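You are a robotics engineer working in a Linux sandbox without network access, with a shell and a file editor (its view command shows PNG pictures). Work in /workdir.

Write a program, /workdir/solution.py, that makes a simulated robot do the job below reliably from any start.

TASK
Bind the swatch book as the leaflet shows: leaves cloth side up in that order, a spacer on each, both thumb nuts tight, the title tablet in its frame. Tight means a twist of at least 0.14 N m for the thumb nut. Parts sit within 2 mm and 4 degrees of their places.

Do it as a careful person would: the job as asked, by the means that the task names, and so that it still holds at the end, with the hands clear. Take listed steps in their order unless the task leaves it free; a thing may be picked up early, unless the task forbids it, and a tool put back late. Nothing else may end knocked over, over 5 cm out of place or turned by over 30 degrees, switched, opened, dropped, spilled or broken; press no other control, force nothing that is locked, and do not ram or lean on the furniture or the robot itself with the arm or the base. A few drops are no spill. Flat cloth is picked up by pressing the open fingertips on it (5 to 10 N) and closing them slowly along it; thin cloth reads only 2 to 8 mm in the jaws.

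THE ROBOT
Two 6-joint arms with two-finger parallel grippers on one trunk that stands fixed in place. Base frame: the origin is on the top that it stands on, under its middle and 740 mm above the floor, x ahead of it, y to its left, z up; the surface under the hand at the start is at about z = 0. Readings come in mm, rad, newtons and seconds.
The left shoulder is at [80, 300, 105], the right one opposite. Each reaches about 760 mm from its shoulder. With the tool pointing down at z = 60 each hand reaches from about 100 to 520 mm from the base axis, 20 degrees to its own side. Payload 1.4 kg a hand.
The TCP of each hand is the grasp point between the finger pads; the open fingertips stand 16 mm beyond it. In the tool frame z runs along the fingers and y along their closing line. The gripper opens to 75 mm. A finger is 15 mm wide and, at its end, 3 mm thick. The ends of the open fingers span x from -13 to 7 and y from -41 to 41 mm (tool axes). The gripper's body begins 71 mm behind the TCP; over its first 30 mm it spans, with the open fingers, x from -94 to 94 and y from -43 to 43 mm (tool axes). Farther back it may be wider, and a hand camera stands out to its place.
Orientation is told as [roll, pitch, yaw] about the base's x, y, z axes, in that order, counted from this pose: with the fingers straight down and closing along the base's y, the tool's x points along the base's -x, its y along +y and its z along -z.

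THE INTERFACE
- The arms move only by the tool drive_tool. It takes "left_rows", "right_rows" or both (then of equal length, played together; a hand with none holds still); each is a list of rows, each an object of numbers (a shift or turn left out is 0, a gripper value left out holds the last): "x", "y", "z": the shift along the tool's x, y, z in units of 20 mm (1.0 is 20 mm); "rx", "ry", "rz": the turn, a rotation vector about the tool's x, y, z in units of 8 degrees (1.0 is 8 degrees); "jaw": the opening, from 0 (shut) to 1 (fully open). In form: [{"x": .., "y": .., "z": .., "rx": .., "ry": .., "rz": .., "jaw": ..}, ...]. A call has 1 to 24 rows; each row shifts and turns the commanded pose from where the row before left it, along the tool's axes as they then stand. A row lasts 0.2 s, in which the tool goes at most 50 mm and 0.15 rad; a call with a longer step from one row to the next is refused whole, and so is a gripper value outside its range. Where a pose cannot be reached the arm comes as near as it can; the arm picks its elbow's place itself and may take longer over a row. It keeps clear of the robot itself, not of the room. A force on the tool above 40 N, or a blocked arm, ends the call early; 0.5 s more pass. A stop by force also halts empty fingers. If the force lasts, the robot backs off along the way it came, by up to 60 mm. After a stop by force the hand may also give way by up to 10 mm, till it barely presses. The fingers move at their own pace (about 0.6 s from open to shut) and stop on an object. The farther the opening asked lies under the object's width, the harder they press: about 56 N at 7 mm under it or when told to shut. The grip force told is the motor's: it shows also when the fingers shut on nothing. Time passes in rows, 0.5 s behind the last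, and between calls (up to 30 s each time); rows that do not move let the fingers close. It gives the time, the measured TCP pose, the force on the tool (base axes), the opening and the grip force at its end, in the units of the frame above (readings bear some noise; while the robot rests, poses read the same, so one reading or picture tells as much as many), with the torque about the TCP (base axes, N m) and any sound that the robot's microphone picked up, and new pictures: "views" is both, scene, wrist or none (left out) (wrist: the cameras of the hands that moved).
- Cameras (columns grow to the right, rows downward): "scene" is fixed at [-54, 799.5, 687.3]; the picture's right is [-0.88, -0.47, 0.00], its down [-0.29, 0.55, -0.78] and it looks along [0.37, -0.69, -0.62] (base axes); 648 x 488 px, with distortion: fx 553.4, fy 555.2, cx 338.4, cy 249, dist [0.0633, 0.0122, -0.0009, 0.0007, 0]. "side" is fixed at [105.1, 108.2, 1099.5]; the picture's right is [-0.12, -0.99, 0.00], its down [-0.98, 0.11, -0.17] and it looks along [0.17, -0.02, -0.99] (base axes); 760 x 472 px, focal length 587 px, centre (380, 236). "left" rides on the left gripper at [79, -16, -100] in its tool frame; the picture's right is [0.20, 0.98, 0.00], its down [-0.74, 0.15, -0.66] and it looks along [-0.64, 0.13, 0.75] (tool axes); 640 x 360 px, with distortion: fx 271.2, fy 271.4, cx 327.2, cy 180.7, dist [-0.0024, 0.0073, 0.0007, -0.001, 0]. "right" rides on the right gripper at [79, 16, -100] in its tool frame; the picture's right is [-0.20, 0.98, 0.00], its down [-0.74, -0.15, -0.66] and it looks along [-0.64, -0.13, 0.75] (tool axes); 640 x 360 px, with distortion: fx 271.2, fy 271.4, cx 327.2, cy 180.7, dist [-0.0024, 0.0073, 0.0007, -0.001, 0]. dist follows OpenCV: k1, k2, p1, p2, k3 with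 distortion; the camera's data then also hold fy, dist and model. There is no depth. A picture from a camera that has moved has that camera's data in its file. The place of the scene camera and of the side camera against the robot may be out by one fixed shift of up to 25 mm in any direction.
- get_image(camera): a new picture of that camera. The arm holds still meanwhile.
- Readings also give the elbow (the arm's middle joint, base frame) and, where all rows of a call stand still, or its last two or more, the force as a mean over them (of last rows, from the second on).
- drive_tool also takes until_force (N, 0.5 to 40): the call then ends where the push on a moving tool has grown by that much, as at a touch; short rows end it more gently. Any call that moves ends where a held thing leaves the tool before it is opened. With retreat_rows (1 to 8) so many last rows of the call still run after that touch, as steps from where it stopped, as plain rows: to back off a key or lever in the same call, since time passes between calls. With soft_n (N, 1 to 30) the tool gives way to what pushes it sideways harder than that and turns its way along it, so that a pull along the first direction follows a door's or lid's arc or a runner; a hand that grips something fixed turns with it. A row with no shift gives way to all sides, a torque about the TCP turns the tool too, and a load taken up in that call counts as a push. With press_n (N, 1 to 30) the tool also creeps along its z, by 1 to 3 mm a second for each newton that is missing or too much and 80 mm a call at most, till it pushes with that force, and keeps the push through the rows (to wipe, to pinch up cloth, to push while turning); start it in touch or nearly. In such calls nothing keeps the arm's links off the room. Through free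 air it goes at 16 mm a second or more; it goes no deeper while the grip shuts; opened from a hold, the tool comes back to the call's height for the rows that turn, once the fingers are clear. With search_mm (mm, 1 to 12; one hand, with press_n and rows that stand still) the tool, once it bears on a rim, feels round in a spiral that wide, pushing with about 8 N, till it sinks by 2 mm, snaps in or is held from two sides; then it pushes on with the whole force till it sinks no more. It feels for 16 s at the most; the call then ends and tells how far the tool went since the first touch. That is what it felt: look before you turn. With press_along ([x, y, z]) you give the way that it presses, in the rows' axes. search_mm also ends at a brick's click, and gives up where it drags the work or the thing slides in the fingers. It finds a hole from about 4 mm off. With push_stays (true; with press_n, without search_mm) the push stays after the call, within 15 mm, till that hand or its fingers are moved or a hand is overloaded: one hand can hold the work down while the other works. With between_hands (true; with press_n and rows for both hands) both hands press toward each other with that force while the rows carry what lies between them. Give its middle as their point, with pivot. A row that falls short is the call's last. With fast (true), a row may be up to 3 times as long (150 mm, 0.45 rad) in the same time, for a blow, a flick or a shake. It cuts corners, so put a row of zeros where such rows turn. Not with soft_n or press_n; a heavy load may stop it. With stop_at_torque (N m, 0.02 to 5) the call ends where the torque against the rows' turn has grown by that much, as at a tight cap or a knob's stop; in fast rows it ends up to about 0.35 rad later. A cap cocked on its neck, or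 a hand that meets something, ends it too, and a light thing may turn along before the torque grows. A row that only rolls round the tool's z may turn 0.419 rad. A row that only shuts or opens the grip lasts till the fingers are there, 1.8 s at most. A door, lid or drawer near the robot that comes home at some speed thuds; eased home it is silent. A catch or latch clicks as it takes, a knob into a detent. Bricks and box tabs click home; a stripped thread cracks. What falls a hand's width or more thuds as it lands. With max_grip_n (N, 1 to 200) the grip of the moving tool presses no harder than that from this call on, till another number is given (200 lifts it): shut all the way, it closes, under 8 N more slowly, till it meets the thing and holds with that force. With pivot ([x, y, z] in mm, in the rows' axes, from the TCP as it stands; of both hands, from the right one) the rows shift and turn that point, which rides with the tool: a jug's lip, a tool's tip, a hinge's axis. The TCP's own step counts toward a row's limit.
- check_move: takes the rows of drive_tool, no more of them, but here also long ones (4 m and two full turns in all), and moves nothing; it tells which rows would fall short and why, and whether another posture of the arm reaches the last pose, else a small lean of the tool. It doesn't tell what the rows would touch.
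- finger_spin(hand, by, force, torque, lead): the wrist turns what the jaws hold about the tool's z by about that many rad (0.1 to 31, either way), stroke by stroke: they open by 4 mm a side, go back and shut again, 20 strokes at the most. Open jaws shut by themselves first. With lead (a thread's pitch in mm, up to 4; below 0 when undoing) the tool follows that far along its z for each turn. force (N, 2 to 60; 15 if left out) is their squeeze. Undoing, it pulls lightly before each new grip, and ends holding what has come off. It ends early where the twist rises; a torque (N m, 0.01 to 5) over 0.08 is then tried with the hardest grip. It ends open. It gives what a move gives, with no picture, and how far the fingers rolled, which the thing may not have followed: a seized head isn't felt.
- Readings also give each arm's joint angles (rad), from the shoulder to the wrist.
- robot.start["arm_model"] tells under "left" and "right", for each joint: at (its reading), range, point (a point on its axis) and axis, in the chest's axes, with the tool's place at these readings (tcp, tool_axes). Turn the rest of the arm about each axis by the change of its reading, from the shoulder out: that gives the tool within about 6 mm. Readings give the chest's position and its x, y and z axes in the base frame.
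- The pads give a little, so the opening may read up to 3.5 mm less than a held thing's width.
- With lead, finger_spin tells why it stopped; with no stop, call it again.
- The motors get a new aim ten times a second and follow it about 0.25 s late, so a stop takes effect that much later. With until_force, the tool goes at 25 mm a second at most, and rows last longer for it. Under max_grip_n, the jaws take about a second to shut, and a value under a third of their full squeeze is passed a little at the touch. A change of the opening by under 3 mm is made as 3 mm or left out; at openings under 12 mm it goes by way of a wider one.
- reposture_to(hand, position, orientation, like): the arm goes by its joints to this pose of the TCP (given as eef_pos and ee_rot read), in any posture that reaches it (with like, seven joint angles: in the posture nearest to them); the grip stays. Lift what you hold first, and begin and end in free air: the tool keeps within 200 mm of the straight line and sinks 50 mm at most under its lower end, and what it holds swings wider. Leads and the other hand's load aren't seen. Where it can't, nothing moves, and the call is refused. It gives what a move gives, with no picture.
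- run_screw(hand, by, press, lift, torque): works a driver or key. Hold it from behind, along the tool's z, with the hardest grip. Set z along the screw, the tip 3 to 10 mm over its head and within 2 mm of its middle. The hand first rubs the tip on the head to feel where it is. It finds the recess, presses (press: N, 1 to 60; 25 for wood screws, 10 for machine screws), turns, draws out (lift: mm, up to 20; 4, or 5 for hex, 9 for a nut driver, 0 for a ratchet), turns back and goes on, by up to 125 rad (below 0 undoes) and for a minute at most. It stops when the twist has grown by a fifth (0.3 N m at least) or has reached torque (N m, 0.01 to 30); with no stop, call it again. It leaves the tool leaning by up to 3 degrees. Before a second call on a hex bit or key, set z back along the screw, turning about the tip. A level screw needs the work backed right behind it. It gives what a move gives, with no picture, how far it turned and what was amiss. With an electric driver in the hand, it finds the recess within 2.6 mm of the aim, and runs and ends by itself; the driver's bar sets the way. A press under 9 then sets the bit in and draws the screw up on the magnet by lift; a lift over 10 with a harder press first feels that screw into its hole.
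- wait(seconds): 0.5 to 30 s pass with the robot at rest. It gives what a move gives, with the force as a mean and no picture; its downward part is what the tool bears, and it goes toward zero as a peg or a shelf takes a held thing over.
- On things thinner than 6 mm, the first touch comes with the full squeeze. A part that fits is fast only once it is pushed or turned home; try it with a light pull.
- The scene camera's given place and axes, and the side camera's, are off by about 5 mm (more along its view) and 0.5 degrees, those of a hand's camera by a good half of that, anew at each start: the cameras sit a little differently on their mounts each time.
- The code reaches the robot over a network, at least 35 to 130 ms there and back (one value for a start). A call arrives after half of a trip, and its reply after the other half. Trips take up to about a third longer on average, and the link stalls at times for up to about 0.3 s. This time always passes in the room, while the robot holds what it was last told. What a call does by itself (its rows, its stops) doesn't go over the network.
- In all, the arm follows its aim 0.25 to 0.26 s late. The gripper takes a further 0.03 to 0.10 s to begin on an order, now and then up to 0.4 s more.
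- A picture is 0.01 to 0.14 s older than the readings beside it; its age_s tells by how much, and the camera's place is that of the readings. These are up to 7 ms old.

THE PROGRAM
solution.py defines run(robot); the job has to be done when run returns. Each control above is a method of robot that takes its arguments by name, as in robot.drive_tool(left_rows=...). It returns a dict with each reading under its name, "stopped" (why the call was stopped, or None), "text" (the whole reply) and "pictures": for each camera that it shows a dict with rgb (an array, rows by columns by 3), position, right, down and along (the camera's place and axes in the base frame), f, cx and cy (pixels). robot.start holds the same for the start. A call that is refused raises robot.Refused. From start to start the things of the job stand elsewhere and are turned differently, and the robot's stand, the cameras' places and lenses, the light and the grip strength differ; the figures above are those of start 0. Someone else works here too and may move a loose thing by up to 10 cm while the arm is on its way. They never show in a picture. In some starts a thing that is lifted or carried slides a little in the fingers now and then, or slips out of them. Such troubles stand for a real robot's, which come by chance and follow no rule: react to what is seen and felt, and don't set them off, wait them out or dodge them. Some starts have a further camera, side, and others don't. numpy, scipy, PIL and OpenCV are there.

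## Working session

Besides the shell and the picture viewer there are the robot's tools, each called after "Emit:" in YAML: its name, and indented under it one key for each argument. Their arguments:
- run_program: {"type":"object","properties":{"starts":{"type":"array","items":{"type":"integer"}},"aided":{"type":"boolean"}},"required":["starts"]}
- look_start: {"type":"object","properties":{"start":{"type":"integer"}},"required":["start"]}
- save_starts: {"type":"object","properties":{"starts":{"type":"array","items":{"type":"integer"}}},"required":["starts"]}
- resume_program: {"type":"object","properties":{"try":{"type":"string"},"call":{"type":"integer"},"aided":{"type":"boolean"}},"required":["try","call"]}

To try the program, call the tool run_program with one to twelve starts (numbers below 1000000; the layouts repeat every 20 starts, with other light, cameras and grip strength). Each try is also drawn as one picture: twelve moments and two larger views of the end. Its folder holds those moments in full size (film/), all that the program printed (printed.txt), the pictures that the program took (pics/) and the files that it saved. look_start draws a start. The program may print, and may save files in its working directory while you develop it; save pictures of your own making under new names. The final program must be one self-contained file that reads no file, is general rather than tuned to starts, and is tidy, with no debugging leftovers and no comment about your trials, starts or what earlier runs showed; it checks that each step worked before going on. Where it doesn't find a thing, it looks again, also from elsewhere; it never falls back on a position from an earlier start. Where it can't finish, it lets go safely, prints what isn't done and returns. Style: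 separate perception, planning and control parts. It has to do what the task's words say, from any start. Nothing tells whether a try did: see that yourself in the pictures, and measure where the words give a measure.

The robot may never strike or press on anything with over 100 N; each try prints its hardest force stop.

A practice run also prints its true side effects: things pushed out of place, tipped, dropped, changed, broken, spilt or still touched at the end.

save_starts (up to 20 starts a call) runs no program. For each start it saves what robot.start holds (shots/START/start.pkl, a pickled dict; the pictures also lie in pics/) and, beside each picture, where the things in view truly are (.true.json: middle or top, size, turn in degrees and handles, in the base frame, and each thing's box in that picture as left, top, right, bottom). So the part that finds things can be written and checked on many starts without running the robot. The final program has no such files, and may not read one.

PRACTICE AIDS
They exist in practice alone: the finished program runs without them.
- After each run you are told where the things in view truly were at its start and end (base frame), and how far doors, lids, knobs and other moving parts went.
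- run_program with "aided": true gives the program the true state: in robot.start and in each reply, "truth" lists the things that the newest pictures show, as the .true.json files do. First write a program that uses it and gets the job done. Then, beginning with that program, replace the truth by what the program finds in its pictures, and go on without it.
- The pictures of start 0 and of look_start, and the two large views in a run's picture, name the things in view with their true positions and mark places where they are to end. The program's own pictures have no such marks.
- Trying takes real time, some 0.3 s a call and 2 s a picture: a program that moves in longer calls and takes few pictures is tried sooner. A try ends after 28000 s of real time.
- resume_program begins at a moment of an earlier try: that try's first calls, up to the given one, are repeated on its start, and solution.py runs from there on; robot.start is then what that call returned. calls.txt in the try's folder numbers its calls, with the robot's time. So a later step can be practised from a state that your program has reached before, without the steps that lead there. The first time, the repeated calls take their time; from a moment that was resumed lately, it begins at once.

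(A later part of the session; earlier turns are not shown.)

```bash
cd /workdir && cat src/5_planner.py src/6_arm.py
```

```text
# ======================================================================================================
# Planning: grips, and free spots where a part is put down to be gripped anew
# ======================================================================================================

TRAVEL_HEIGHT = 70.0  # fingertips and load pass over the posts at this height
JAW_ROOM = 13.0  # how much wider than a part the jaws open


def tool_at_tips(point, yaw, lean):
    """The tool's pose with the lowest bit of the fingertips at a point."""
    tool = tool_pose((0, 0, 0), yaw, lean)
    lowest = min(carry(tool, (x, 0, FINGERTIP))[2] for x in (6.9, FINGER_SECTIONS[0][1]))
    corner = carry(tool, (np.clip(15 * lean, -4, 5), 0, FINGERTIP))
    return shifted(tool, np.subtract(point, (*corner[:2], lowest)))


@functools.lru_cache(maxsize=None)
def hand_hull(opening):
    return Body("hand", hand_shape(opening) + [box((-94, 100), 43, (-125, -71), "finger")], np.eye(4))


def gap(body, others):
    """A lower bound of a body's distance from others, up to 30 mm."""
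    points, least = body.points(), 30.0
    low, high = points.min(axis=0) - least, points.max(axis=0) + least
    for other in others:
        theirs = other.points()
        if np.all(theirs.max(axis=0) > low) and np.all(theirs.min(axis=0) < high):
            least = min(least, other.distance(points).min(), body.distance(theirs).min())
    return least


class Planner:
    """Grips are poses of a part in the tool's frame."""

    def __init__(self, scene, arms):
        self.scene, self.arms = scene, arms
        self.ignored = []

    def obstacles(self, part):
        return [body for body in self.scene.bodies + self.scene.fixtures if body is not part and body not in self.ignored]

    def grips(self, part, place, last):
        """Ways to take a part that lies at a place, the best first; last ones are fit for mounting it."""
        room = place[2, 3] - self.scene.floor(carry(place, part.middle))
        if part.kind == "nut":
            stations, height = [0], 4.5
            yaws, leans = range(0, 360, 30), [0] if last else [0, 20, 32]
        elif part.kind == "tablet":
            stations, height = [0, -10], 1.8 if room > 2 else 0.5
            yaws, leans = [0] if last else [0, 180], [0, 15, 25, 32]
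        else:
            height = -3.0 if room > 5 else 0.0
            if part.kind == "spacer":
                stations, yaws = [0], [0, 180]
            else:
                stations, yaws = ([5, -12, 22], [0]) if last else ([60, 30, 90, 5, 120], [0, 180])
            leans = [0, 12, 22] if last else [0, 20, -20, 30, -30]
        return [inverse(tool_at_tips((station, 0, height), yaw * DEG, lean * DEG))
                for lean in leans for station in stations for yaw in yaws]

    def can_hold(self, arm, part, place, grip, clearance=2.5):
        """Whether the arm gets down to a part at a place with this grip, the open hand touching nothing."""
        tool = place @ inverse(grip)
        if not (arm.reaches(tool) and arm.reaches(shifted(tool, UP * max(TRAVEL_HEIGHT + 3 - place[2, 3], 25)), 0.02)):
            return False
        hand = hand_hull(part.width + JAW_ROOM).at(shifted(tool, UP * (clearance + 0.3)))
        return gap(hand, self.obstacles(part)) > clearance

    def spots(self, part, room):
        """Level places on the board with room around the part, those between the arms first."""
        book, feet = self.scene.board.pose, np.array([arm.chain.points[0] for arm in self.arms])
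        grid = carry(book, list(itertools.product(np.arange(BOARD_X[0], BOARD_X[1], 12.0),
                                                  np.arange(BOARD_Y[0] + 20, BOARD_Y[1] - 20, 6.0), [BOARD_TOP])))
        reach = length(grid[:, None] - feet)
        grid = grid[np.argsort(reach.max(axis=1))][:np.sum(reach[:, 0] < 520)]
        free = ClearanceMap(self.obstacles(part), BOARD_TOP + 1)
        outline = np.unique(part.skeleton * (1, 1, 0), axis=0)
        turns = [flat(yaw=heading(book) + yaw * DEG) for yaw in sorted(range(-180, 180, 10), key=abs)]
        for position in grid[free.at(grid) > part.width / 2 + room]:
            for turned in turns:
                place = shifted(turned, position - carry(turned, part.middle * (1, 1, 0)))
                if free.at(carry(place, outline)).min() > room:
                    yield place

    def tips_on_board(self, part, place, grip):
        tips = [(0, side * (part.width + JAW_ROOM) / 2, FINGERTIP) for side in (1, -1)]
        return self.scene.over_board(carry(place @ inverse(grip), tips), inset=3).all()

    def next_carry(self, part, goal):
        """The arm and grip for the next carry, and where to put the part down: None if it can go to its goal."""
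        mounter = self.arms[0]

        def fit_for_goal(place):
            return [grip for grip in self.grips(part, place, last=True) if self.goal_for(part, goal, grip) is not None]

        for grip in fit_for_goal(part.pose):
            if self.can_hold(mounter, part, part.pose, grip):
                return mounter, grip, None
        takes = [(arm, grip) for grip in self.grips(part, part.pose, last=False) for arm in self.arms
                 if self.can_hold(arm, part, part.pose, grip)]
        last_grips = fit_for_goal(flat(*self.scene.board.position[:2], BOARD_TOP))
        for room in (14, 7) if takes else ():
            for spot in self.spots(part, room):
                if any(self.tips_on_board(part, spot, grip) and self.can_hold(mounter, part, spot, grip, 5)
                       for grip in last_grips):
                    for arm, grip in takes:
                        if self.can_hold(arm, part, self.release_place(part, spot, grip), grip, 3):
                            return arm, grip, spot
        return None

    def release_place(self, part, spot, grip):
        """Where a part is let go over a spot, so that the fingertips stay above what it will lie on."""
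        tips = carry(spot @ inverse(grip), [(x, 0, FINGERTIP) for x in (6.9, FINGER_SECTIONS[0][1])])
        return shifted(spot, UP * max(0.0, spot[2, 3] - tips[:, 2].min()))

    def goal_for(self, part, goal, grip):
        """The goal, turned as far as the part's symmetry lets it, for the mounting arm with this grip; or None."""
        if part.kind == "nut":
            reach = goal[:3, 3] - self.arms[0].chain.points[0]
            goal = flat(*goal[:3, 3], np.arctan2(reach[1], reach[0]) - heading(inverse(grip) @ pose(FINGERS_DOWN)))
        if part.kind == "spacer" and grip[0, 0] > 0:
            goal = goal @ flat(yaw=np.pi)
        place = self.release_place(part, goal, grip)
        tool = place @ inverse(grip)
        reached = self.arms[0].reaches(tool) and self.arms[0].reaches(shifted(tool, UP * (TRAVEL_HEIGHT + 3 - place[2, 3])), 0.02)
        return goal if reached else None


class ClearanceMap:
    """The horizontal distance from all that stands higher than a level."""

    CELL = 2.0
    CORNER = np.array([-100.0, -800.0])

    def __init__(self, bodies, level):
        free = np.ones((800, 450), np.uint8)
        for body in bodies:
            for solid in body.shape:
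                corners = carry(body.pose, solid.corners)
                if corners[:, 2].max() > level:
                    cells = ((corners[:, :2] - self.CORNER) / self.CELL).round().astype(np.int32)
                    cv2.fillConvexPoly(free, cv2.convexHull(cells), 0)
        self.distance = cv2.distanceTransform(free, cv2.DIST_L2, 5) * self.CELL

    def at(self, points):
        cells = ((points[..., :2] - self.CORNER) / self.CELL).round().astype(int)
        cells = np.clip(cells, 0, np.array(self.distance.shape[::-1]) - 1)
        return self.distance[cells[..., 1], cells[..., 0]]


# ======================================================================================================
# Control: one arm
# ======================================================================================================

STILL = {"x": 0.0}


def camera_pose(data):
    axes = np.stack([data["right"], data["down"], data["along"]], axis=1)
    return pose(Rotation.from_matrix(axes).as_matrix(), data["position"])


def row_between(start, end):
    step = inverse(start) @ end
    values = np.r_[step[:3, 3] / 20, turn_vector(step[:3, :3]) / (8 * DEG)]
    return dict(zip(("x", "y", "z", "rx", "ry", "rz"), values.tolist()))


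def rows_along(poses, pace):
    """Rows through these poses, each at most pace mm long."""
    rows = []
    for start, end in zip(poses, poses[1:]):
        twist = twist_between(start, end)
        count = int(max(length(twist[:3]) / pace, length(twist[3:]) / min(0.13, pace / 100))) + 1
        steps = [nudged(start, twist * k / count) for k in range(count + 1)]
        rows += [row_between(a, b) for a, b in zip(steps, steps[1:])]
    return rows


class Arm:
    """An arm with its gripper and camera. Its poses are true ones, as far as the calibration knows."""

    def __init__(self, robot, side):
        self.robot, self.side = robot, side
        self.chain = Chain(robot.start["arm_model"][side], np.array(robot.start["chest position"]))
        self.calibration = Calibration(self.chain)
        self.load, self.grip = None, None  # the held body and its pose in the tool's frame
        self.bite = 0.0  # the opening at which the jaws took it
        self.note(robot.start)
        self.mount = self.told_mount = inverse(self.read_pose) @ camera_pose(robot.start["pictures"][side])

    def note(self, reply):
        """Takes in the readings of a reply."""
        reading = {key[len(self.side) + 1:]: value for key, value in reply.items() if key.startswith(self.side)}
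        self.reply = reply
        self.opening, self.joints = reading["gripper_width"], np.array(reading["joint angles"])[JOINTS]
        self.note_pose(pose(Rotation.from_euler("xyz", reading["ee_rot"]).as_matrix() @ FINGERS_DOWN, reading["eef_pos"]))

    def note_pose(self, read_pose):
        joints = self.chain.solve(read_pose, self.joints)
        self.read_pose, self.joints = read_pose, self.joints if joints is None else joints
        if self.load:
            self.load.pose = self.pose @ self.grip

    @property
    def pose(self):
        return self.calibration.tool(self.joints)

    def reaches(self, target, margin=0.06):
        joints = self.calibration.joints_for(target)
        return joints is not None and self.chain.margin(joints) > margin

    def joints_for(self, target):
        joints = self.calibration.joints_for(target)
        if joints is None or self.chain.margin(joints) < -0.01:
            raise Trouble(f"the {self.side} arm does not reach {target[:3, 3].round()}")
        return joints

    def drive(self, rows, **options):
        """Plays rows; tells whether they ran to their end."""
        for first in range(0, len(rows), 24):
            self.note(self.robot.drive_tool(**{self.side + "_rows": rows[first:first + 24]}, **options))
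            if self.load and self.opening < self.bite - 6:
                raise Lost(self.forget_load(), "slipped out of the fingers")
            if self.reply["stopped"]:
                return False
        return True

    def move(self, target, pace=25.0, **options):
        """Goes straight to a pose."""
        goal = self.chain.forward(self.joints_for(target))[0]
        return self.drive(rows_along([self.read_pose, goal], pace) + [STILL], **options)

    def lifted(self, tool, height):
        """A pose, raised till fingertips and load are above a height."""
        points = [(x, y, FINGERTIP) for x in (-13, 7) for y in (-41, 41)]
        points = np.vstack([points, carry(self.grip, self.load.skeleton)]) if self.load else points
        return shifted(tool, UP * max(0.0, height - carry(tool, points)[:, 2].min()))

    def swing(self, target, height):
        """Goes to a pose by turning all joints evenly, above a height."""
        goal = self.joints_for(target)
        count = int(np.abs(goal - self.joints).max() / 0.07) + 1
        path = [self.read_pose]
        for joints in np.linspace(self.joints, goal, count + 1)[1:]:
            tool = self.calibration.tool(joints)
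            path.append(shifted(self.chain.forward(joints)[0], (self.lifted(tool, height) - tool)[:3, 3]))
        return self.drive(rows_along(path, 45.0))

    def settle(self, target, tolerance=1.0, tries=4):
        """Moves to a pose and corrects what the soft joints leave over."""
        for _ in range(tries):
            error = twist_between(self.pose, target)
            if max(length(error[:2]), abs(error[2]) / 2, length(error[3:]) / DEG) < tolerance:
                break
            self.move(target)

    def ease_down(self, place, steps=14):
        """Lowers the load to a place with a light push, steering it sideways and circling where it catches."""
        lead = 0.0  # how far the command has got ahead of the arm, which makes the push
        for _ in range(steps):
            height = self.load.position[2]
            if height < place[2, 3] + 0.5:
                return True
            drop = np.clip(7.0 - lead, 0.0, 2.5)
            goal = shifted(place, UP * (height - drop - place[2, 3])) @ inverse(self.grip)
            goal = self.chain.forward(self.joints_for(goal))[0]
            circle = [shifted(goal, point) for point in ring(0, 0, 0, 1.6, 8)] if lead > 4.5 else []
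            self.drive(rows_along([self.read_pose, goal, *circle, goal], 2.5))
            lead += drop - (height - self.load.position[2])
        return False

    def set_jaws(self, opening, force=200):
        self.drive([{"jaw": float(np.clip(opening / FULL_OPENING, 0, 1))}], max_grip_n=force)

    def spin(self, angle, torque, lead):
        self.note(self.robot.finger_spin(hand=self.side, by=angle, force=20, torque=torque, lead=lead))

    def hold(self, part):
        self.load, self.grip, self.bite = part, inverse(self.pose) @ part.pose, self.opening
        part.held = True

    def forget_load(self):
        part, self.load = self.load, None
        part.held = False
        return part

    def snapshot(self):
        data = self.robot.get_image(camera=self.side)["pictures"][self.side]
        self.note_pose(camera_pose(data) @ inverse(self.told_mount))
        return data

    def calibrate_mount(self):
        """Finds how the camera sits from the fingers that it sees."""
        covariance = np.diag(np.r_[[3.5] * 3, [0.3 * DEG] * 3] ** 2)
        for opening in (30, FULL_OPENING):
            self.set_jaws(opening)
            picture = Picture(self.snapshot(), self.mount)
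            picture.covered[int(picture.centre[1] + 0.33 * picture.focal[1]):] = 1
            hand = Body("hand", hand_shape(self.opening), np.eye(4))
            fit = Fit(picture, covariance, [hand])
            fit.search_camera([hand])
            fit.refine()
            self.mount, covariance = picture.pose, fit.covariance + 0.01 * covariance
```

```bash
cd /workdir && cat src/7_handling.py dev/logproxy.py dev/x4.py dev/x3.py dev/stub.py dev/cfg.py dev/util.py build.py
```

```text
# ======================================================================================================
# Control: handling the parts
# ======================================================================================================

GRIP_FORCE = 35
ON_POSTS = ((0.5, 0.5, 1.5), (1.0, 1.0, 0.7))
IN_FRAME = ((1.5, 1.5, 1.5), (4.0, 2.0, 2.0))


class Handling:
    """Steps that move parts. Each checks its outcome and raises Trouble where that is wrong."""

    def __init__(self, scene, planner, arms):
        self.scene, self.planner, self.arms = scene, planner, arms

    def rise(self, arm):
        target = arm.lifted(arm.pose, TRAVEL_HEIGHT)
        if target[2, 3] > arm.pose[2, 3] + 3:
            arm.move(target)

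    def park(self, arm):
        foot = arm.chain.points[0]
        rest = tool_pose((foot[0] + 200, foot[1] + np.sign(foot[1]) * 60, 150), np.sign(foot[1]) * 0.3)
        if length(arm.pose[:3, 3] - rest[:3, 3]) > 40:
            self.rise(arm)
            arm.swing(rest, TRAVEL_HEIGHT)

    def travel(self, arm, target):
        """Goes over all that stands on the board to above a pose, the other arm out of the way."""
        for other in self.arms:
            if other is not arm:
                self.park(other)
        self.rise(arm)
        if not arm.swing(arm.lifted(target, TRAVEL_HEIGHT), TRAVEL_HEIGHT):
            raise Trouble(f"the {arm.side} arm was stopped on its way")

    def confirm(self, arm, part, slack=NEAR):
        if not self.scene.measure(self.scene.look(arm), part, slack):
            raise Lost(part, "is not where it was")

    def check_load(self, arm):
        self.scene.look(arm)
        if arm.load.support <= SEEN:
            raise Trouble(f"the {arm.load.name} does not show as it should in the fingers")

    def aim(self, arm, place):
        """Brings the load down to just over a place, and sees exactly where it is."""
        self.travel(arm, place @ inverse(arm.grip))
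        self.check_load(arm)
        arm.move(shifted(place, UP * 8) @ inverse(arm.grip))
        arm.settle(shifted(place, UP * 4.5) @ inverse(arm.grip), 0.8, 3)
        self.check_load(arm)
        arm.settle(shifted(place, UP * 4) @ inverse(arm.grip), 0.8, 3)

    def pick(self, arm, part, grip):
        def over(height):
            return shifted(part.pose @ inverse(grip), UP * height)

        self.travel(arm, over(40))
        arm.set_jaws(part.width + JAW_ROOM)
        arm.move(over(40))
        self.confirm(arm, part)
        arm.settle(over(14), 1.5)
        self.confirm(arm, part)
        arm.settle(over(14), 1.5)
        arm.move(over(0), 8)
        arm.settle(over(0), 0.6, 2)
        arm.set_jaws(0, GRIP_FORCE)
        if not part.width - 4 < arm.opening < part.width + 2:
            raise Trouble(f"the jaws did not close on the {part.name}")
        arm.hold(part)
        arm.move(shifted(arm.pose, UP * 20), 10)
        self.check_load(arm)

    def let_go(self, arm, place):
        """Opens the jaws over the place where the load comes to lie, and withdraws."""
        part = arm.forget_load()
        part.pose = place
        arm.set_jaws(part.width + JAW_ROOM)
        arm.move(shifted(arm.pose, UP * 40), 15)
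        return part

    def put_down(self, arm, spot):
        def over(height):
            return shifted(self.planner.release_place(arm.load, spot, arm.grip), UP * height) @ inverse(arm.grip)

        self.travel(arm, over(20))
        arm.move(over(20))
        self.check_load(arm)
        arm.move(over(5), 10)
        arm.settle(over(0.5), 1.0, 2)
        self.confirm(arm, self.let_go(arm, spot))

    def thread(self, arm, goal):
        """Slips the held part over the posts, down to its goal."""
        part = arm.load
        tips = shifted(goal, UP * (self.scene.back_cover.position[2] + POST_TOP - goal[2, 3]))
        for _ in range(3):
            self.aim(arm, tips)
            arm.ease_down(shifted(tips, UP * -4.5))
            self.check_load(arm)
            if carry(part.pose, [(x, 0, 0) for x in POSTS])[:, 2].max() < tips[2, 3] - 3:
                break
        else:
            raise Trouble(f"the {part.name} did not go on the posts")
        bottom = self.planner.release_place(part, goal, arm.grip)
        arm.move(shifted(bottom, UP * 0.5) @ inverse(arm.grip), 8)
        self.let_go(arm, goal)
        self.confirm(arm, part, ON_POSTS)
        if abs(part.position[2] - goal[2, 3]) > 1.5:
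            raise Trouble(f"the {part.name} hangs on the posts")
        part.pose = flat(*part.position[:2], goal[2, 3], heading(part.pose))

    def screw(self, arm, goal):
        """Sets the held nut on its post and turns it tight."""
        tips = shifted(goal, UP * (self.scene.back_cover.position[2] + POST_TOP - goal[2, 3]))
        self.aim(arm, tips)
        arm.ease_down(shifted(tips, UP * -3), 7)
        self.check_load(arm)
        nut = arm.forget_load()
        for _ in range(3):
            arm.spin(20, 0.2, 1.25)
            self.scene.measure(self.scene.look(arm), nut, ((0.5, 0.5, 3), (1, 1, 0.01)))
        arm.set_jaws(nut.width + JAW_ROOM)
        arm.move(shifted(arm.pose, UP * 30), 15)
        self.scene.measure(self.scene.look(arm), nut, ((0.5, 0.5, 3), (1, 1, 0.01)))

    def seat(self, arm, goal):
        """Sets the held tablet into its frame."""
        self.aim(arm, shifted(goal, UP * 3))
        arm.ease_down(shifted(goal, UP * 0.5), 9)
        self.check_load(arm)
        self.confirm(arm, self.let_go(arm, goal), IN_FRAME)
import pickle as _pk, time as _time, traceback as _tb, sys as _sys
np.set_printoptions(precision=2,suppress=True,linewidth=220)
_LOG=dict(n=0,save=True,data=[])
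class Proxy:
    def __init__(s,robot,n=0): s._r=robot; s.start=robot.start; _LOG['n']=n; s.Refused=robot.Refused
    @property
    def n(s): return _LOG['n']
    def __getattr__(s,k):
        f=getattr(s._r,k)
        def call(**kw):
            _LOG['n']+=1; r=f(**kw)
            if r.get('stopped'): print('   STOPPED',s.n,k,r['stopped'])
            if k=='finger_spin': print('   SPIN',s.n,kw,r['text'])
            if 'sound' in r.get('text','') and k!='finger_spin': print('   SOUND',s.n,[l for l in r['text'].split('\n') if 'sound' in l])
            if r.get('truth'): _LOG['truth']=r['truth']
            _LOG['last']=r
            if k=='get_image': _LOG['k']=_LOG.get('k',-1)+1
            return r
        return call
def overlay(pic,bodies,scene=None,k=2,gamma=0.7):
    im=np.clip((pic.rgb[...,::-1]/255)**gamma*255,0,255).astype(np.uint8)
    im=cv2.resize(im,None,fx=k,fy=k,interpolation=cv2.INTER_CUBIC)
    o=Outline(pic,bodies,scene or bodies)
    if len(o.points):
        off,f=o.matches(2.0)
        for p,a,b in zip(o.pixels,off,f):
            cv2.circle(im,tuple(np.round(((p+.5)*k-.5)*16).astype(int)),16,(0,255,0) if b and abs(a)<1 else (0,255,255) if b else (0,0,255),-1,cv2.LINE_AA,4)
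    return im
def tw(a,b): return twist_between(a,b)*[1,1,1,57.3,57.3,57.3]
def pz(p): return np.r_[p[:3,3],Rotation.from_matrix(p[:3,:3]).as_euler('xyz',degrees=True)].round(1)
def truth_of(body):
    T=_LOG.get('truth') or []
    T=T.get('things',T) if isinstance(T,dict) else T
    mid=carry(body.pose,body.middle) if hasattr(body,'middle') else body.position
    T=[t for t in T if body.name.split()[0] in t['name'] and 'centre' in t]
    if not T: return ''
    t=min(T,key=lambda t:length(np.array(t['centre'])-mid));return 'mid %s TRUE %s yaw %s tilt %s'%(mid.round(1),t['centre'],t['yaw'],t['tilt'])
def _wrap(cls,name,after):
    f=getattr(cls,name)
    def g(self,*a,**k): return after(f,self,*a,**k)
    setattr(cls,name,g)
def _look(f,self,arm,*a,**k):
    before=arm.pose;g=arm.grip;t=_time.process_time();pic=f(self,arm,*a,**k);t=_time.process_time()-t
    fit=pic.fit;n=sum(fit.count.values());sup=sum(fit.count[b]*fit.support[b] for b in fit.count)/max(n,1)
    print('  look',_LOG['n'],arm.side,'tool',pz(arm.pose)[:3],'innov',tw(before,arm.pose),'n',n,'sup %.2f'%sup,'t%.1f'%t,'F',arm.reply.get(arm.side+'_contact_force'))
    if arm.load: print('      load',arm.load.name,'sup %.2f'%arm.load.support,pz(arm.load.pose),'dgrip',tw(g,arm.grip),truth_of(arm.load))
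    if _LOG['save']:
        cv2.imwrite('o%03d.jpg'%_LOG['n'],overlay(pic,self.bodies),[1,80])
        _LOG['data'].append(dict(n=_LOG['n'],k=_LOG['k'],side=arm.side,pose=pic.pose,mount=arm.mount,opening=arm.opening,bodies=[(b.name,b.pose,b.held) for b in self.bodies]))
    return pic
_wrap(Scene,'look',_look)
def _measure(f,self,pic,body,*a,**k):
    b=body.pose;r=f(self,pic,body,*a,**k);print('      measure',body.name,'sup %.2f'%body.support,pz(body.pose),'d',tw(b,body.pose),truth_of(body));return r
_wrap(Scene,'measure',_measure)
def _jaws(f,self,*a,**k):
    r=f(self,*a,**k)
    if a[0]==0: print('      jaws',_LOG['n'],self.opening,self.reply[self.side+'_grasp_force'])
    return r
_wrap(Arm,'set_jaws',_jaws)
def _ease(f,self,place,*a,**k):
    d=self.drive
    def drive(rows,**o):
        r=d(rows,**o);print('        ease',_LOG['n'],len(rows),tw(place,self.load.pose),self.reply[self.side+'_contact_force']);return r
    self.drive=drive;print('        ease start',tw(place,self.load.pose))
    try: return f(self,place,*a,**k)
    finally: del self.drive
_wrap(Arm,'ease_down',_ease)
for _n in ('pick','put_down','thread','screw','seat'):
    if hasattr(Handling,_n):
        def _step(f,self,arm,*a,_n=_n,**k):
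            print(_LOG['n'],'==',_n,arm.side,(arm.load or a[0]).name,'t',arm.reply['t']);return f(self,arm,*a,**k)
        _wrap(Handling,_n,_step)
def save_state(obj,arms,tag=''):
    keep=[(a.robot,a.reply) for a in arms]
    for a in arms: a.robot=None;a.reply={k:v for k,v in a.reply.items() if k not in('pictures',)}
    _pk.dump((_LOG['n'],obj),open('state_%03d.pkl'%_LOG['n'],'wb'))
    for a,(r,p) in zip(arms,keep): a.robot=r;a.reply=p
    _pk.dump(_LOG['data'],open('data.pkl','wb'))
import types as _ty
_m=_sys.modules['sol']=_ty.ModuleType('sol')
for _k,_v in list(globals().items()):
    if isinstance(_v,type) and _v.__module__==__name__: _v.__module__='sol';setattr(_m,_k,_v)
def load_state(path): return _pk.load(open(path,'rb'))
def resume(robot,path):
    n,H=load_state(path);robot=Proxy(robot,n)
    for a in H.arms: a.robot=robot
    def fresh(b):
        if isinstance(b,Part): n=Part(b.kind,b.pose,b.cloth);b.__dict__={**n.__dict__,**b.__dict__,'shape':n.shape,'skeleton':n.skeleton}
        else: b.size=np.ptp(b.skeleton,axis=0).max()
    for b in H.scene.bodies+H.scene.fixtures: fresh(b)
    return robot,H
def run(robot):
    robot,H=resume(robot,STATE);scene,P,arms=H.scene,H.planner,H.arms
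    order=[]
    for c in CLOTHS: order+=[c+' leaf','spacer']
    order+=['front cover','nut','nut','tablet'];h=4.5
    done=sum(p.fitted for p in scene.parts);h+=sum(p.thickness for p in scene.parts if p.fitted)
    try:
      for name in order[done:]:
        part=max([p for p in scene.parts if p.name==name and not p.fitted],key=lambda p:p.position[1])
        goal=scene.back_cover.pose@flat(z=h)
        if name=='nut': goal=goal@flat(POSTS[sum(p.fitted for p in scene.parts if p.name=='nut')])
        if name=='tablet':
            fc=[p for p in scene.parts if p.kind=='front cover'][0];goal=fc.pose@flat(FRAME_MIDDLE,0,4.2)
        while not part.fitted:
            save_state(H,arms)
            arm,grip,spot=P.next_carry(part,goal)
            H.pick(arm,part,grip)
            if spot is not None: H.put_down(arm,spot)
            else: dict(nut=H.screw,tablet=H.seat).get(name,H.thread)(arm,P.goal_for(part,goal,arm.grip));part.fitted=True
        h+=part.thickness
    except Exception: _tb.print_exc(file=_sys.stdout)
    save_state(H,arms)
def run(robot):
    T=robot.start['truth'];T=T.get('things',T) if isinstance(T,dict) else T
    robot=Proxy(robot)
    by=[t['centre'][1] for t in T if t['name']=='binding board'][0];nuts=list({tuple(t['centre']) for t in T if t['name']=='thumb nut'})
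    print(by,nuts)
    scene=Scene();fill_scene(scene,by,nuts);arms=[Arm(robot,'left'),Arm(robot,'right')];P=Planner(scene,arms);H=Handling(scene,P,arms)
    for arm,views in ((arms[1],(((330,-250,150),0),((280,-130,150),50),((300,-300,100),-20))),(arms[0],(((330,200,150),0),((300,150,150),-60),((300,380,120),20)))):
        arm.calibrate_mount()
        for p,y in views: H.travel(arm,tool_pose(p,y*DEG));scene.look(arm)
    order=[]
    for c in CLOTHS: order+=[c+' leaf','spacer']
    order+=['front cover'];h=4.5
    try:
      for name in order:
        part=max([p for p in scene.parts if p.name==name and not p.fitted],key=lambda p:p.position[1])
        goal=scene.back_cover.pose@flat(z=h)
        while not part.fitted:
            save_state(H,arms)
            arm,grip,spot=P.next_carry(part,goal)
            H.pick(arm,part,grip)
            if spot is not None: H.put_down(arm,spot)
            else: H.thread(arm,P.goal_for(part,goal,arm.grip));part.fitted=True
        h+=part.thickness
    except Exception: _tb.print_exc(file=_sys.stdout)
    save_state(H,arms)
def fill_scene(scene,by,nuts):
    scene.anchor(flat(330,by+57,0,-90*DEG))
    for c,dy in dict(yellow=215,purple=305,blue=395,red=-305,green=-395).items(): scene.parts.append(Part('leaf',flat(353,by+dy,14),c))
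    scene.parts.append(Part('front cover',flat(353,by-215,14)))
    for dy in (160,270,380,-270,-380): scene.parts.append(Part('spacer',flat(255,by+dy,14,-90*DEG)))
    scene.parts.append(Part('tablet',flat(455,by+80,14,-90*DEG)))
    for p in scene.parts:
        lo,hi=p.skeleton.min(0),p.skeleton.max(0)
        scene.fixtures.append(Body('riser',[box((lo[0]+4,hi[0]-4),min(hi[1]-7,10),(-8,-.5),'block')],p.pose))
    for x,y,z in nuts: scene.parts.append(Part('nut',flat(x,y,z-7)))
    scene.fixtures.append(Body('trunk',[Cylinder(0,60,(0,300),'finger')],np.eye(4)))
    scene.fixtures.append(Body('leaflet',[Solid([(x,y,z) for y in(-240,240) for x,z in((0,0),(120,0),(100,300))],'card')],flat(555,by)))
STATE='/workdir/runs/013_start0/state_467.pkl'
import sys; sys.path.insert(0,'/workdir/dev')
from sol import *
from grid import grid
import pickle, time
np.set_printoptions(precision=2,suppress=True,linewidth=200)
def read_pose(rd,s): return pose(Rotation.from_euler('xyz',rd[s+'_ee_rot']).as_matrix()@FINGERS_DOWN,rd[s+'_eef_pos'])
def data_pose(d):
    u,_,vt=np.linalg.svd(np.stack([d['right'],d['down'],d['along']],1));return pose(u@vt,d['position'])
def overlay(pic,bodies,scene=None,k=2,gamma=0.7):
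    im=np.clip((pic.rgb[...,::-1]/255)**gamma*255,0,255).astype(np.uint8)
    im=cv2.resize(im,None,fx=k,fy=k,interpolation=cv2.INTER_CUBIC)
    cs,_=cv2.findContours(cv2.resize(pic.covered,None,fx=k,fy=k,interpolation=cv2.INTER_NEAREST),cv2.RETR_LIST,cv2.CHAIN_APPROX_NONE)
    cv2.drawContours(im,cs,-1,(255,150,0),1)
    o=Outline(pic,bodies,scene or bodies)
    if len(o.points):
        off,f=o.matches(2.0)
        for p,a,b in zip(o.pixels,off,f):
            cv2.circle(im,tuple(np.round(((p+.5)*k-.5)*16).astype(int)),16 if k<3 else 24,(0,255,0) if b and abs(a)<1 else (0,255,255) if b else (0,0,255),-1,cv2.LINE_AA,4)
    return im
def scene_of(by):
    book=flat(330,by+57,0,-90*DEG)
    S=((1,1,.15),(.15,.15,.5))
    B=[Body('board',board_shape(),book),Body('back',back_cover_shape(),shifted(book,UP*6),((.4,.4,.05),(.05,.05,.2)))]
    for c,dy in dict(yellow=215,purple=305,blue=395,red=-305,green=-395).items(): B.append(Body(c,leaf_shape(c),flat(353,by+dy,14),S))
    B.append(Body('front',front_cover_shape(),flat(353,by-215,14),S))
    for dy in (160,270,380,-270,-380): B.append(Body('spacer',spacer_shape(),flat(255,by+dy,14,-90*DEG),S))
    B.append(Body('tablet',tablet_shape(),flat(455,by+80,14,-90*DEG),S))
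    return B

import glob,json,os
def body_named(name,place,held=False):
    if name=='board': b=Body(name,board_shape(),place)
    elif name=='back cover': b=Body(name,back_cover_shape(),place,((0.3, 0.3, 0.05), (0.05, 0.05, 0.15)))
    elif name.endswith('leaf'): b=Part('leaf',place,name.split()[0])
    else: b=Part(name,place)
    b.held=held;return b
def load_run(run,skip=0):
    D=pickle.load(open(f'/workdir/runs/{run}/data.pkl','rb'));fs=sorted(f for f in glob.glob(f'/workdir/runs/{run}/pics/*.png') if '/000_' not in f and f.endswith(('left.png','right.png')))
    for i,d in enumerate(D): d.setdefault('k',i)
    skip=1 if not os.path.exists(f'/workdir/runs/{run}/pics/000_scene.png') else 0
    for d in D: d['file']=fs[d['k']+skip]
    return {d['n']:d for d in D}
def raw(f):
    data=json.load(open(f[:-3]+'json'));data['rgb']=cv2.imread(f)[...,::-1];return data
def restore(d):
    pic=Picture(raw(d['file']),d['pose']);pic.cover(hand_model(round(d['opening'])).at(d['pose']@inverse(d['mount'])),3)
    sc=Scene();B=[body_named(*b) for b in d['bodies']];sc.board,sc.back_cover,sc.parts=B[0],B[1],B[2:]
    return pic,sc
import glob,sys
src=''.join(open(f).read() for f in sorted(glob.glob('/workdir/src/[0-9]*.py')))
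open('/workdir/dev/sol.py','w').write(src)
if len(sys.argv)>1:
    extra='' if sys.argv[1]=='final' else ''.join('\n\n'+open(f).read() for f in sys.argv[1:])
    open('/workdir/solution.py','w').write(src+extra)
```

```bash
cd /workdir && ls runs && cut -c1-420 runs/014_start0/printed.txt | head -150; cat runs/014_start0/calls.txt | tail -120 | cut -c1-160 | head -50
```

```text
002_start1
003_start0
004_start0
005_start0
005_start1
006_start10
006_start12
006_start3
007_start0
008_start0
009_start0
010_start0
011_start0
012_start0
012_start1
012_start2
013_start0
014_start0
467 == pick left nut t 580.1
  look 471 left tool [390.4 119.1  67.5] innov [ 0.43  1.11  0.5  -0.24 -0.27  0.07] n 498 sup 0.82 t0.8 F [-8.2, 3.9, -1.8]
      measure nut sup 0.75 [390.8 117.8   6.   -0.    0.   -0. ] d [-0.18 -0.23 -0.   -0.    0.   -0.  ] mid [390.8 117.8  13. ] TRUE [391.0, 118.0, 13.0] yaw 172.0 tilt 0
  look 474 left tool [390.3 118.8  38.3] innov [-0.3   0.55 -0.01  0.    0.07 -0.01] n 587 sup 0.85 t0.9 F [3.9, -2.0, 0.8]
      measure nut sup 0.85 [390.4 117.9   6.   -0.    0.   -0. ] d [-0.45  0.09 -0.   -0.    0.   -0.  ] mid [390.4 117.9  13. ] TRUE [391.0, 118.0, 13.0] yaw 172.0 tilt 0
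      jaws 477 21.0 32.2
  look 479 left tool [389.1 118.6  42.6] innov [ 0.16  0.07 -0.03 -0.08  0.01 -0.  ] n 523 sup 0.83 t1.1 F [0.3, 1.0, -1.8]
      load nut sup 0.83 [390.4 118.4  20.3  -0.2   1.5   0.1] dgrip [-0.72 -0.8   2.03  0.39  1.    0.  ] mid [390.6 118.4  27.3] TRUE [390.0, 119.0, 29.0] yaw 172.0 tilt 1
479 == screw left nut t 597.0
  look 482 left tool [327.8 171.1  95.2] innov [-0.83 -0.02  0.45 -0.07 -0.09 -0.06] n 1020 sup 0.84 t0.9 F [3.6, -1.6, 1.0]
      load nut sup 0.84 [329.6 170.4  73.6  -0.5  -0.7 -25.2] dgrip [ 0.12  0.34 -0.52  0.2  -0.27 -0.01] mid [329.5 170.5  80.6] TRUE [329.0, 170.0, 82.0] yaw 146.0 tilt 1
  look 485 left tool [328.4 172.1  75.4] innov [ 0.29  0.5   0.1  -0.01 -0.01 -0.  ] n 1106 sup 0.85 t0.8 F [-0.7, 0.8, 1.0]
      load nut sup 0.64 [330.1 171.8  53.7  -0.   -0.1 -25.4] dgrip [ 0.06  0.05 -0.    0.07 -0.05 -0.  ] mid [330.  171.8  60.7] TRUE [330.0, 172.0, 62.0] yaw 146.0 tilt 1
        ease start [-0.42  0.12  6.01 -0.03 -0.03 -0.16]
        ease 487 3 [0.57 0.   4.57 0.11 0.05 0.24] [-1.2, -0.3, -1.0]
        ease 488 3 [ 0.8  -0.73  1.79  0.06 -0.05  0.24] [0.5, 0.0, 0.2]
        ease 489 3 [ 0.97 -0.6  -0.15 -0.13 -0.22 -0.05] [2.5, -0.6, 1.9]
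  look 490 left tool [329.6 171.3  68.4] innov [ 0.27  0.53 -0.17 -0.07  0.07 -0.05] n 1235 sup 0.86 t1.0 F [2.5, -0.6, 1.9]
      load nut sup 0.60 [330.4 171.5  46.   -0.1  -0.2 -25.4] dgrip [ 1.07  0.16  0.77  0.03  0.   -0.  ] mid [330.4 171.6  53. ] TRUE [330.0, 172.0, 55.0] yaw 139.0 tilt 0
   SPIN 491 {'hand': 'left', 'by': 20, 'force': 20, 'torque': 0.2, 'lead': 1.25} t: 677.0
left_eef_pos: [329.4, 175.2, 61.7]
left_ee_rot: [-0.063, 0.014, -2.644]
left_contact_force: [0.4, 0.7, 0.7]
left_mean force: [0.94, -0.02, 0.2]
left_ft_torque: [-0.05, -0.04, -0.03]
left_gripper_width: 75.0
left_grasp_force: 0.2
left_joint angles: [0.588, 0.08, 0.0, 2.0, 1.108, 1.613, -2.054]
left_elbow: [94.1, 277.1, 368.1]
right_eef_pos: [259.7, -359.7, 154.1]
right_ee_rot: [-0.053, 0.007, -0.271]
right_contact_force: [1.9, -0.4, 0.5]
right_mean force: [1.16, 0.21, 0.51]
right_ft_torque: [-0.02, 0.0, -0.04]
right_gripper_width: 67.2
right_grasp_force: 0.0
right_joint angles: [-0.253, -0.063, 0.0, 1.773, 1.44, 1.623, 0.017]
right_elbow: [63.0, -301.1, 368.9]
chest position: [-0.1, -0.1, 105.0]
chest axes: [[1.0, 0.0, 0.0], [0.0, 1.0, 0.0], [0.0, 0.0, 1.0]]
fingers rolled: 1.798
strokes: 5
  look 492 left tool [325.5 169.   64.1] innov [-0.1   0.08 -0.07  0.21 -0.09  0.02] n 890 sup 0.76 t0.7 F [0.4, 0.7, 0.7]
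      measure nut sup 0.80 [330.3 171.7  47.1   0.4  -0.5 -25.4] d [-0.18  0.17  1.09  0.41 -0.52  0.  ] mid [330.2 171.7  54.1] TRUE [330.0, 172.0, 55.0] yaw 39.0 tilt 0
   SPIN 493 {'hand': 'left', 'by': 20, 'force': 20, 'torque': 0.2, 'lead': 1.25} t: 741.8
left_eef_pos: [325.5, 172.2, 63.7]
left_ee_rot: [-0.079, 0.022, -2.674]
left_contact_force: [1.0, -0.7, 0.6]
left_mean force: [1.16, -0.54, 0.51]
left_ft_torque: [0.02, 0.01, 0.01]
left_gripper_width: 75.0
left_grasp_force: 0.0
left_joint angles: [0.613, 0.077, 0.0, 1.998, 1.124, 1.628, -2.058]
left_elbow: [93.0, 277.1, 367.8]
right_eef_pos: [259.7, -359.7, 154.1]
right_ee_rot: [-0.053, 0.007, -0.271]
right_contact_force: [0.9, 0.0, 0.7]
right_mean force: [0.91, 0.0, 0.5]
right_ft_torque: [0.01, 0.0, -0.02]
right_gripper_width: 67.2
right_grasp_force: 0.2
right_joint angles: [-0.253, -0.063, 0.0, 1.773, 1.44, 1.623, 0.017]
right_elbow: [63.0, -301.1, 368.9]
chest position: [-0.1, -0.1, 105.0]
chest axes: [[1.0, 0.0, 0.0], [0.0, 1.0, 0.0], [0.0, 0.0, 1.0]]
fingers rolled: 0.052
strokes: 3
  look 494 left tool [321.1 165.5  66.1] innov [-0.35 -0.23 -0.04  0.25 -0.17 -0.02] n 986 sup 0.78 t0.7 F [1.0, -0.7, 0.6]
      measure nut sup 0.64 [330.6 171.4  46.7   0.9   0.  -25.4] d [ 0.38 -0.3  -0.41  0.62  0.35  0.01] mid [330.6 171.3  53.7] TRUE [330.0, 172.0, 55.0] yaw 31.0 tilt 0
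   STOPPED 495 finger_spin the grip shut on nothing
   SPIN 495 {'hand': 'left', 'by': 20, 'force': 20, 'torque': 0.2, 'lead': 1.25} t: 748.3
left_eef_pos: [320.0, 170.0, 62.7]
left_ee_rot: [-0.083, 0.0, -2.678]
left_contact_force: [4.8, -1.6, 0.8]
left_mean force: [0.05, -0.38, -0.18]
left_ft_torque: [0.01, 0.05, -0.04]
left_gripper_width: 4.2
left_grasp_force: 0.2
left_joint angles: [0.62, 0.079, 0.0, 1.998, 1.138, 1.607, -2.056]
left_elbow: [93.2, 276.0, 368.0]
right_eef_pos: [259.9, -359.6, 154.1]
right_ee_rot: [-0.053, 0.007, -0.269]
right_contact_force: [-0.1, -0.2, -0.1]
right_mean force: [0.94, -0.08, 0.47]
right_ft_torque: [-0.03, -0.04, 0.02]
right_gripper_width: 67.2
right_grasp_force: 0.0
right_joint angles: [-0.251, -0.063, 0.0, 1.773, 1.44, 1.623, 0.017]
right_elbow: [63.0, -301.1, 368.9]
chest position: [-0.1, -0.1, 105.0]
chest axes: [[1.0, 0.0, 0.0], [0.0, 1.0, 0.0], [0.0, 0.0, 1.0]]
fingers rolled: 0.0
strokes: 0
stopped: the grip shut on nothing
  look 496 left tool [315.3 162.7  64.6] innov [-0.24 -0.56 -0.58  0.02  0.07 -0.  ] n 955 sup 0.83 t0.9 F [4.8, -1.6, 0.8]
      measure nut sup 0.24 [330.6 171.4  46.7   0.9   0.  -25.4] d [0. 0. 0. 0. 0. 0.] mid [330.6 171.3  53.7] TRUE [331.0, 172.0, 55.0] yaw 32.0 tilt 0
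  look 499 left tool [314.2 163.2  92.8] innov [-0.3  -0.35 -0.22  0.1  -0.05 -0.01] n 1040 sup 0.81 t0.7 F [0.1, 0.6, -1.2]
      measure nut sup 0.40 [330.6 171.4  46.7   0.9   0.  -25.4] d [0. 0. 0. 0. 0. 0.] mid [330.6 171.3  53.7] TRUE [331.0, 172.0, 55.0] yaw 32.0 tilt 0
499 == pick left nut t 752.0
  look 504 left tool [472.6  90.8  70.9] innov [-0.66  0.02  0.19 -0.04  0.12 -0.16] n 250 sup 0.90 t0.2 F [0.0, -0.5, 0.5]
      measure nut sup 0.62 [471.4  90.1   6.    0.    0.   -0. ] d [-0.56  0.12 -0.    0.    0.   -0.  ] mid [471.4  90.1  13. ] TRUE [472.0, 90.0, 13.0] yaw 7.0 tilt 0
  look 506 left tool [470.4  89.8  42.7] innov [-0.71 -0.28  0.78 -0.2  -0.01 -0.24] n 247 sup 0.91 t0.2 F [-1.1, 1.0, -0.4]
      measure nut sup 0.73 [470.7  88.8   6.    0.    0.   -0. ] d [-0.73 -1.37 -0.01  0.    0.   -0.  ] mid [470.7  88.8  13. ] TRUE [472.0, 90.0, 13.0] yaw 7.0 tilt 0
      jaws 510 20.7 32.7
  look 512 left tool [467.6  90.7  40.9] innov [ 0.12  0.21 -0.19 -0.02  0.   -0.05] n 174 sup 0.98 t0.2 F [-0.4, 1.9, -1.1]
      load nut sup 0.91 [465.5  91.   22.9   1.4  14.9   0. ] dgrip [ 1.56  0.85 -2.4  -1.05 14.13  0.49] mid [467.3  90.8  29.7] TRUE [469.0, 92.0, 28.0] yaw 7.0 tilt 1
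512 == put_down left nut t 771.6
  look 516 left tool [223.9   2.9  45.3] innov [ 0.54  0.51 -0.6   0.43 -0.12  0.4 ] n 745 sup 0.73 t0.5 F [-0.3, 1.3, -0.1]
      load nut sup 0.94 [223.1   5.2  29.8  -0.6  -2.8 -89.9] dgrip [ 2.71 -0.77 -4.61  1.09 -3.03 -0.64] mid [223.2   5.5  36.8] TRUE [224.0, 0.0, 34.0] yaw -83.0 tilt 14
  look 522 left tool [228.   -4.9  59.4] innov [-0.04 -0.07 -0.66  0.2  -0.11 -0.17] n 732 sup 0.71 t0.5 F [1.6, -0.7, -1.7]
      measure nut sup 0.83 [227.  -8.   6.   0.   0. -90.] d [ 1.85 -8.02  0.    0.   -0.    0.  ] mid [227.  -8.  13.] TRUE [227.0, -8.0, 13.0] yaw -84.0 tilt 0
522 == pick left nut t 784.6
  look 527 left tool [226.4  -8.3  66. ] innov [-0.41 -0.72 -0.93  0.04  0.03 -0.09] n 606 sup 0.82 t0.6 F [0.4, -1.4, 0.0]
      measure nut sup 0.67 [226.2  -8.4   6.   -0.    0.  -90. ] d [-0.74 -0.4  -0.    0.    0.    0.  ] mid [226.2  -8.4  13. ] TRUE [227.0, -8.0, 13.0] yaw -84.0 tilt 0
  look 529 left tool [226.7  -9.1  41. ] innov [ 0.44  0.6  -0.81  0.06  0.14 -0.08] n 739 sup 0.88 t0.5 F [1.6, -6.3, 1.2]
      measure nut sup 0.63 [226.9  -8.    6.   -0.    0.  -90. ] d [ 0.68  0.39 -0.01  0.    0.    0.  ] mid [226.9  -8.   13. ] TRUE [227.0, -8.0, 13.0] yaw -84.0 tilt 0
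      jaws 533 21.0 33.2
  look 535 left tool [227.2  -7.9  42.3] innov [ 0.21 -0.19 -0.31  0.06  0.1  -0.1 ] n 693 sup 0.90 t0.6 F [-0.6, -0.9, -1.1]
      load nut sup 0.97 [227.2 -12.1  16.7  -2.4  -1.6 -90.1] dgrip [-4.32  0.31  5.43  2.16 -1.95  0.04] mid [227.5 -12.   23.7] TRUE [227.0, -8.0, 29.0] yaw -84.0 tilt 0
535 == screw left nut t 800.0
  look 538 left tool [326.8 120.4  96.3] innov [-0.07  0.11  0.1  -0.13 -0.37  0.03] n 1030 sup 0.85 t1.0 F [0.2, -0.5, -0.9]
      load nut sup 0.76 [329.1 120.   72.9   0.1   0.1 -33.6] dgrip [ 1.6  -0.21 -2.04 -0.21  0.52  0.01] mid [329.1 120.   79.9] TRUE [328.0, 121.0, 83.0] yaw -28.0 tilt 2
  look 543 left tool [327.2 124.4  77.9] innov [ 0.11  0.53 -0.16 -0.02  0.03  0.06] n 1143 sup 0.87 t1.0 F [-2.8, 1.5, -0.7]
      load nut sup 0.72 [325.7 126.1  59.    1.1   4.2 -33.8] dgrip [ 4.45 -0.21 -4.41 -1.06  4.24  0.14] mid [326.  125.7  66. ] TRUE [328.0, 125.0, 65.0] yaw -28.0 tilt 2
        ease start [ 0.82 -0.02  7.66  0.04 -0.12 -0.01]
        ease 546 3 [-1.22  0.76  4.76  0.07 -0.07 -0.01] [0.9, -1.3, -0.5]
        ease 547 3 [ 0.31  0.    3.95 -0.25 -0.34  0.04] [-0.4, 1.0, -0.7]
        ease 548 2 [ 0.46 -0.2   3.44  0.04  0.09  0.05] [-0.8, 0.5, 0.4]
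        ease 549 3 [ 0.46 -0.2   3.34  0.04  0.09  0.05] [1.1, -1.4, 3.5]
        ease 550 10 [ 0.28 -0.49  3.33 -0.22 -0.29  0.04] [-0.3, -0.5, 3.0]
        ease 551 10 [ 0.7   0.23  3.33 -0.21 -0.29  0.04] [3.8, -3.2, 3.0]
        ease 552 10 [-0.11 -0.65  3.28 -0.06 -0.05 -0.13] [1.2, -1.6, 2.7]
  look 553 left tool [330.9 123.   69.5] innov [ 0.48  1.26  0.19 -0.03  0.13  0.1 ] n 1219 sup 0.84 t1.1 F [1.2, -1.6, 2.7]
      load nut sup 0.64 [330.5 123.8  50.5  -0.1   0.2 -33.5] dgrip [-0.11 -0.02  0.02  0.05  0.13 -0.  ] mid [330.5 123.8  57.5] TRUE [333.0, 123.0, 57.0] yaw -27.0 tilt 3
   STOPPED 554 finger_spin the grip shut on nothing
   SPIN 554 {'hand': 'left', 'by': 20, 'force': 20, 'torque': 0.2, 'lead': 1.25} t: 845.7
left_eef_pos: [332.1, 130.8, 64.7]
left_ee_rot: [-0.044, 0.028, -2.74]
left_contact_force: [-0.6, -0.8, 0.2]
left_mean force: [0.01, 0.16, -0.2]
left_ft_torque: [0.03, -0.01, 0.02]
left_gripper_width: 0.0
left_grasp_force: 17.1
left_joint angles: [0.702, 0.148, 0.0, 1.913, 1.107, 1.614, -2.037]
left_elbow: [104.9, 262.1, 365.9]
right_eef_pos: [259.9, -359.6, 154.1]
right_ee_rot: [-0.053, 0.007, -0.269]
right_contact_force: [0.0, 0.8, 0.5]
right_mean force: [0.18, 0.1, -0.2]
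right_ft_torque: [0.02, 0.03, -0.02]
475 593.1 s drive_tool
476 594.1 s drive_tool
477 595.8 s drive_tool
478 597.0 s drive_tool
479 597.3 s get_image
480 600.0 s drive_tool
481 602.0 s drive_tool
482 602.1 s get_image
483 604.1 s drive_tool
484 605.1 s drive_tool
485 605.2 s get_image
486 607.2 s drive_tool
487 608.5 s drive_tool
488 609.6 s drive_tool
489 610.9 s drive_tool
490 611.0 s get_image
491 677.0 s finger_spin
492 677.1 s get_image
493 741.8 s finger_spin
494 741.9 s get_image
495 748.3 s finger_spin
496 748.4 s get_image
497 750.5 s drive_tool
498 752.0 s drive_tool
499 752.0 s get_image
500 758.8 s drive_tool
501 761.9 s drive_tool
502 762.7 s drive_tool
503 763.9 s drive_tool
504 764.0 s get_image
505 765.5 s drive_tool
506 765.6 s get_image
507 767.0 s drive_tool
508 768.0 s drive_tool
509 769.0 s drive_tool
510 770.5 s drive_tool
511 771.6 s drive_tool
512 771.8 s get_image
513 773.2 s drive_tool
514 776.9 s drive_tool
515 778.2 s drive_tool
516 778.3 s get_image
517 780.2 s drive_tool
518 781.2 s drive_tool
519 782.2 s drive_tool
520 783.2 s drive_tool
521 784.6 s drive_tool
522 784.7 s get_image
523 786.7 s drive_tool
524 789.1 s drive_tool
```

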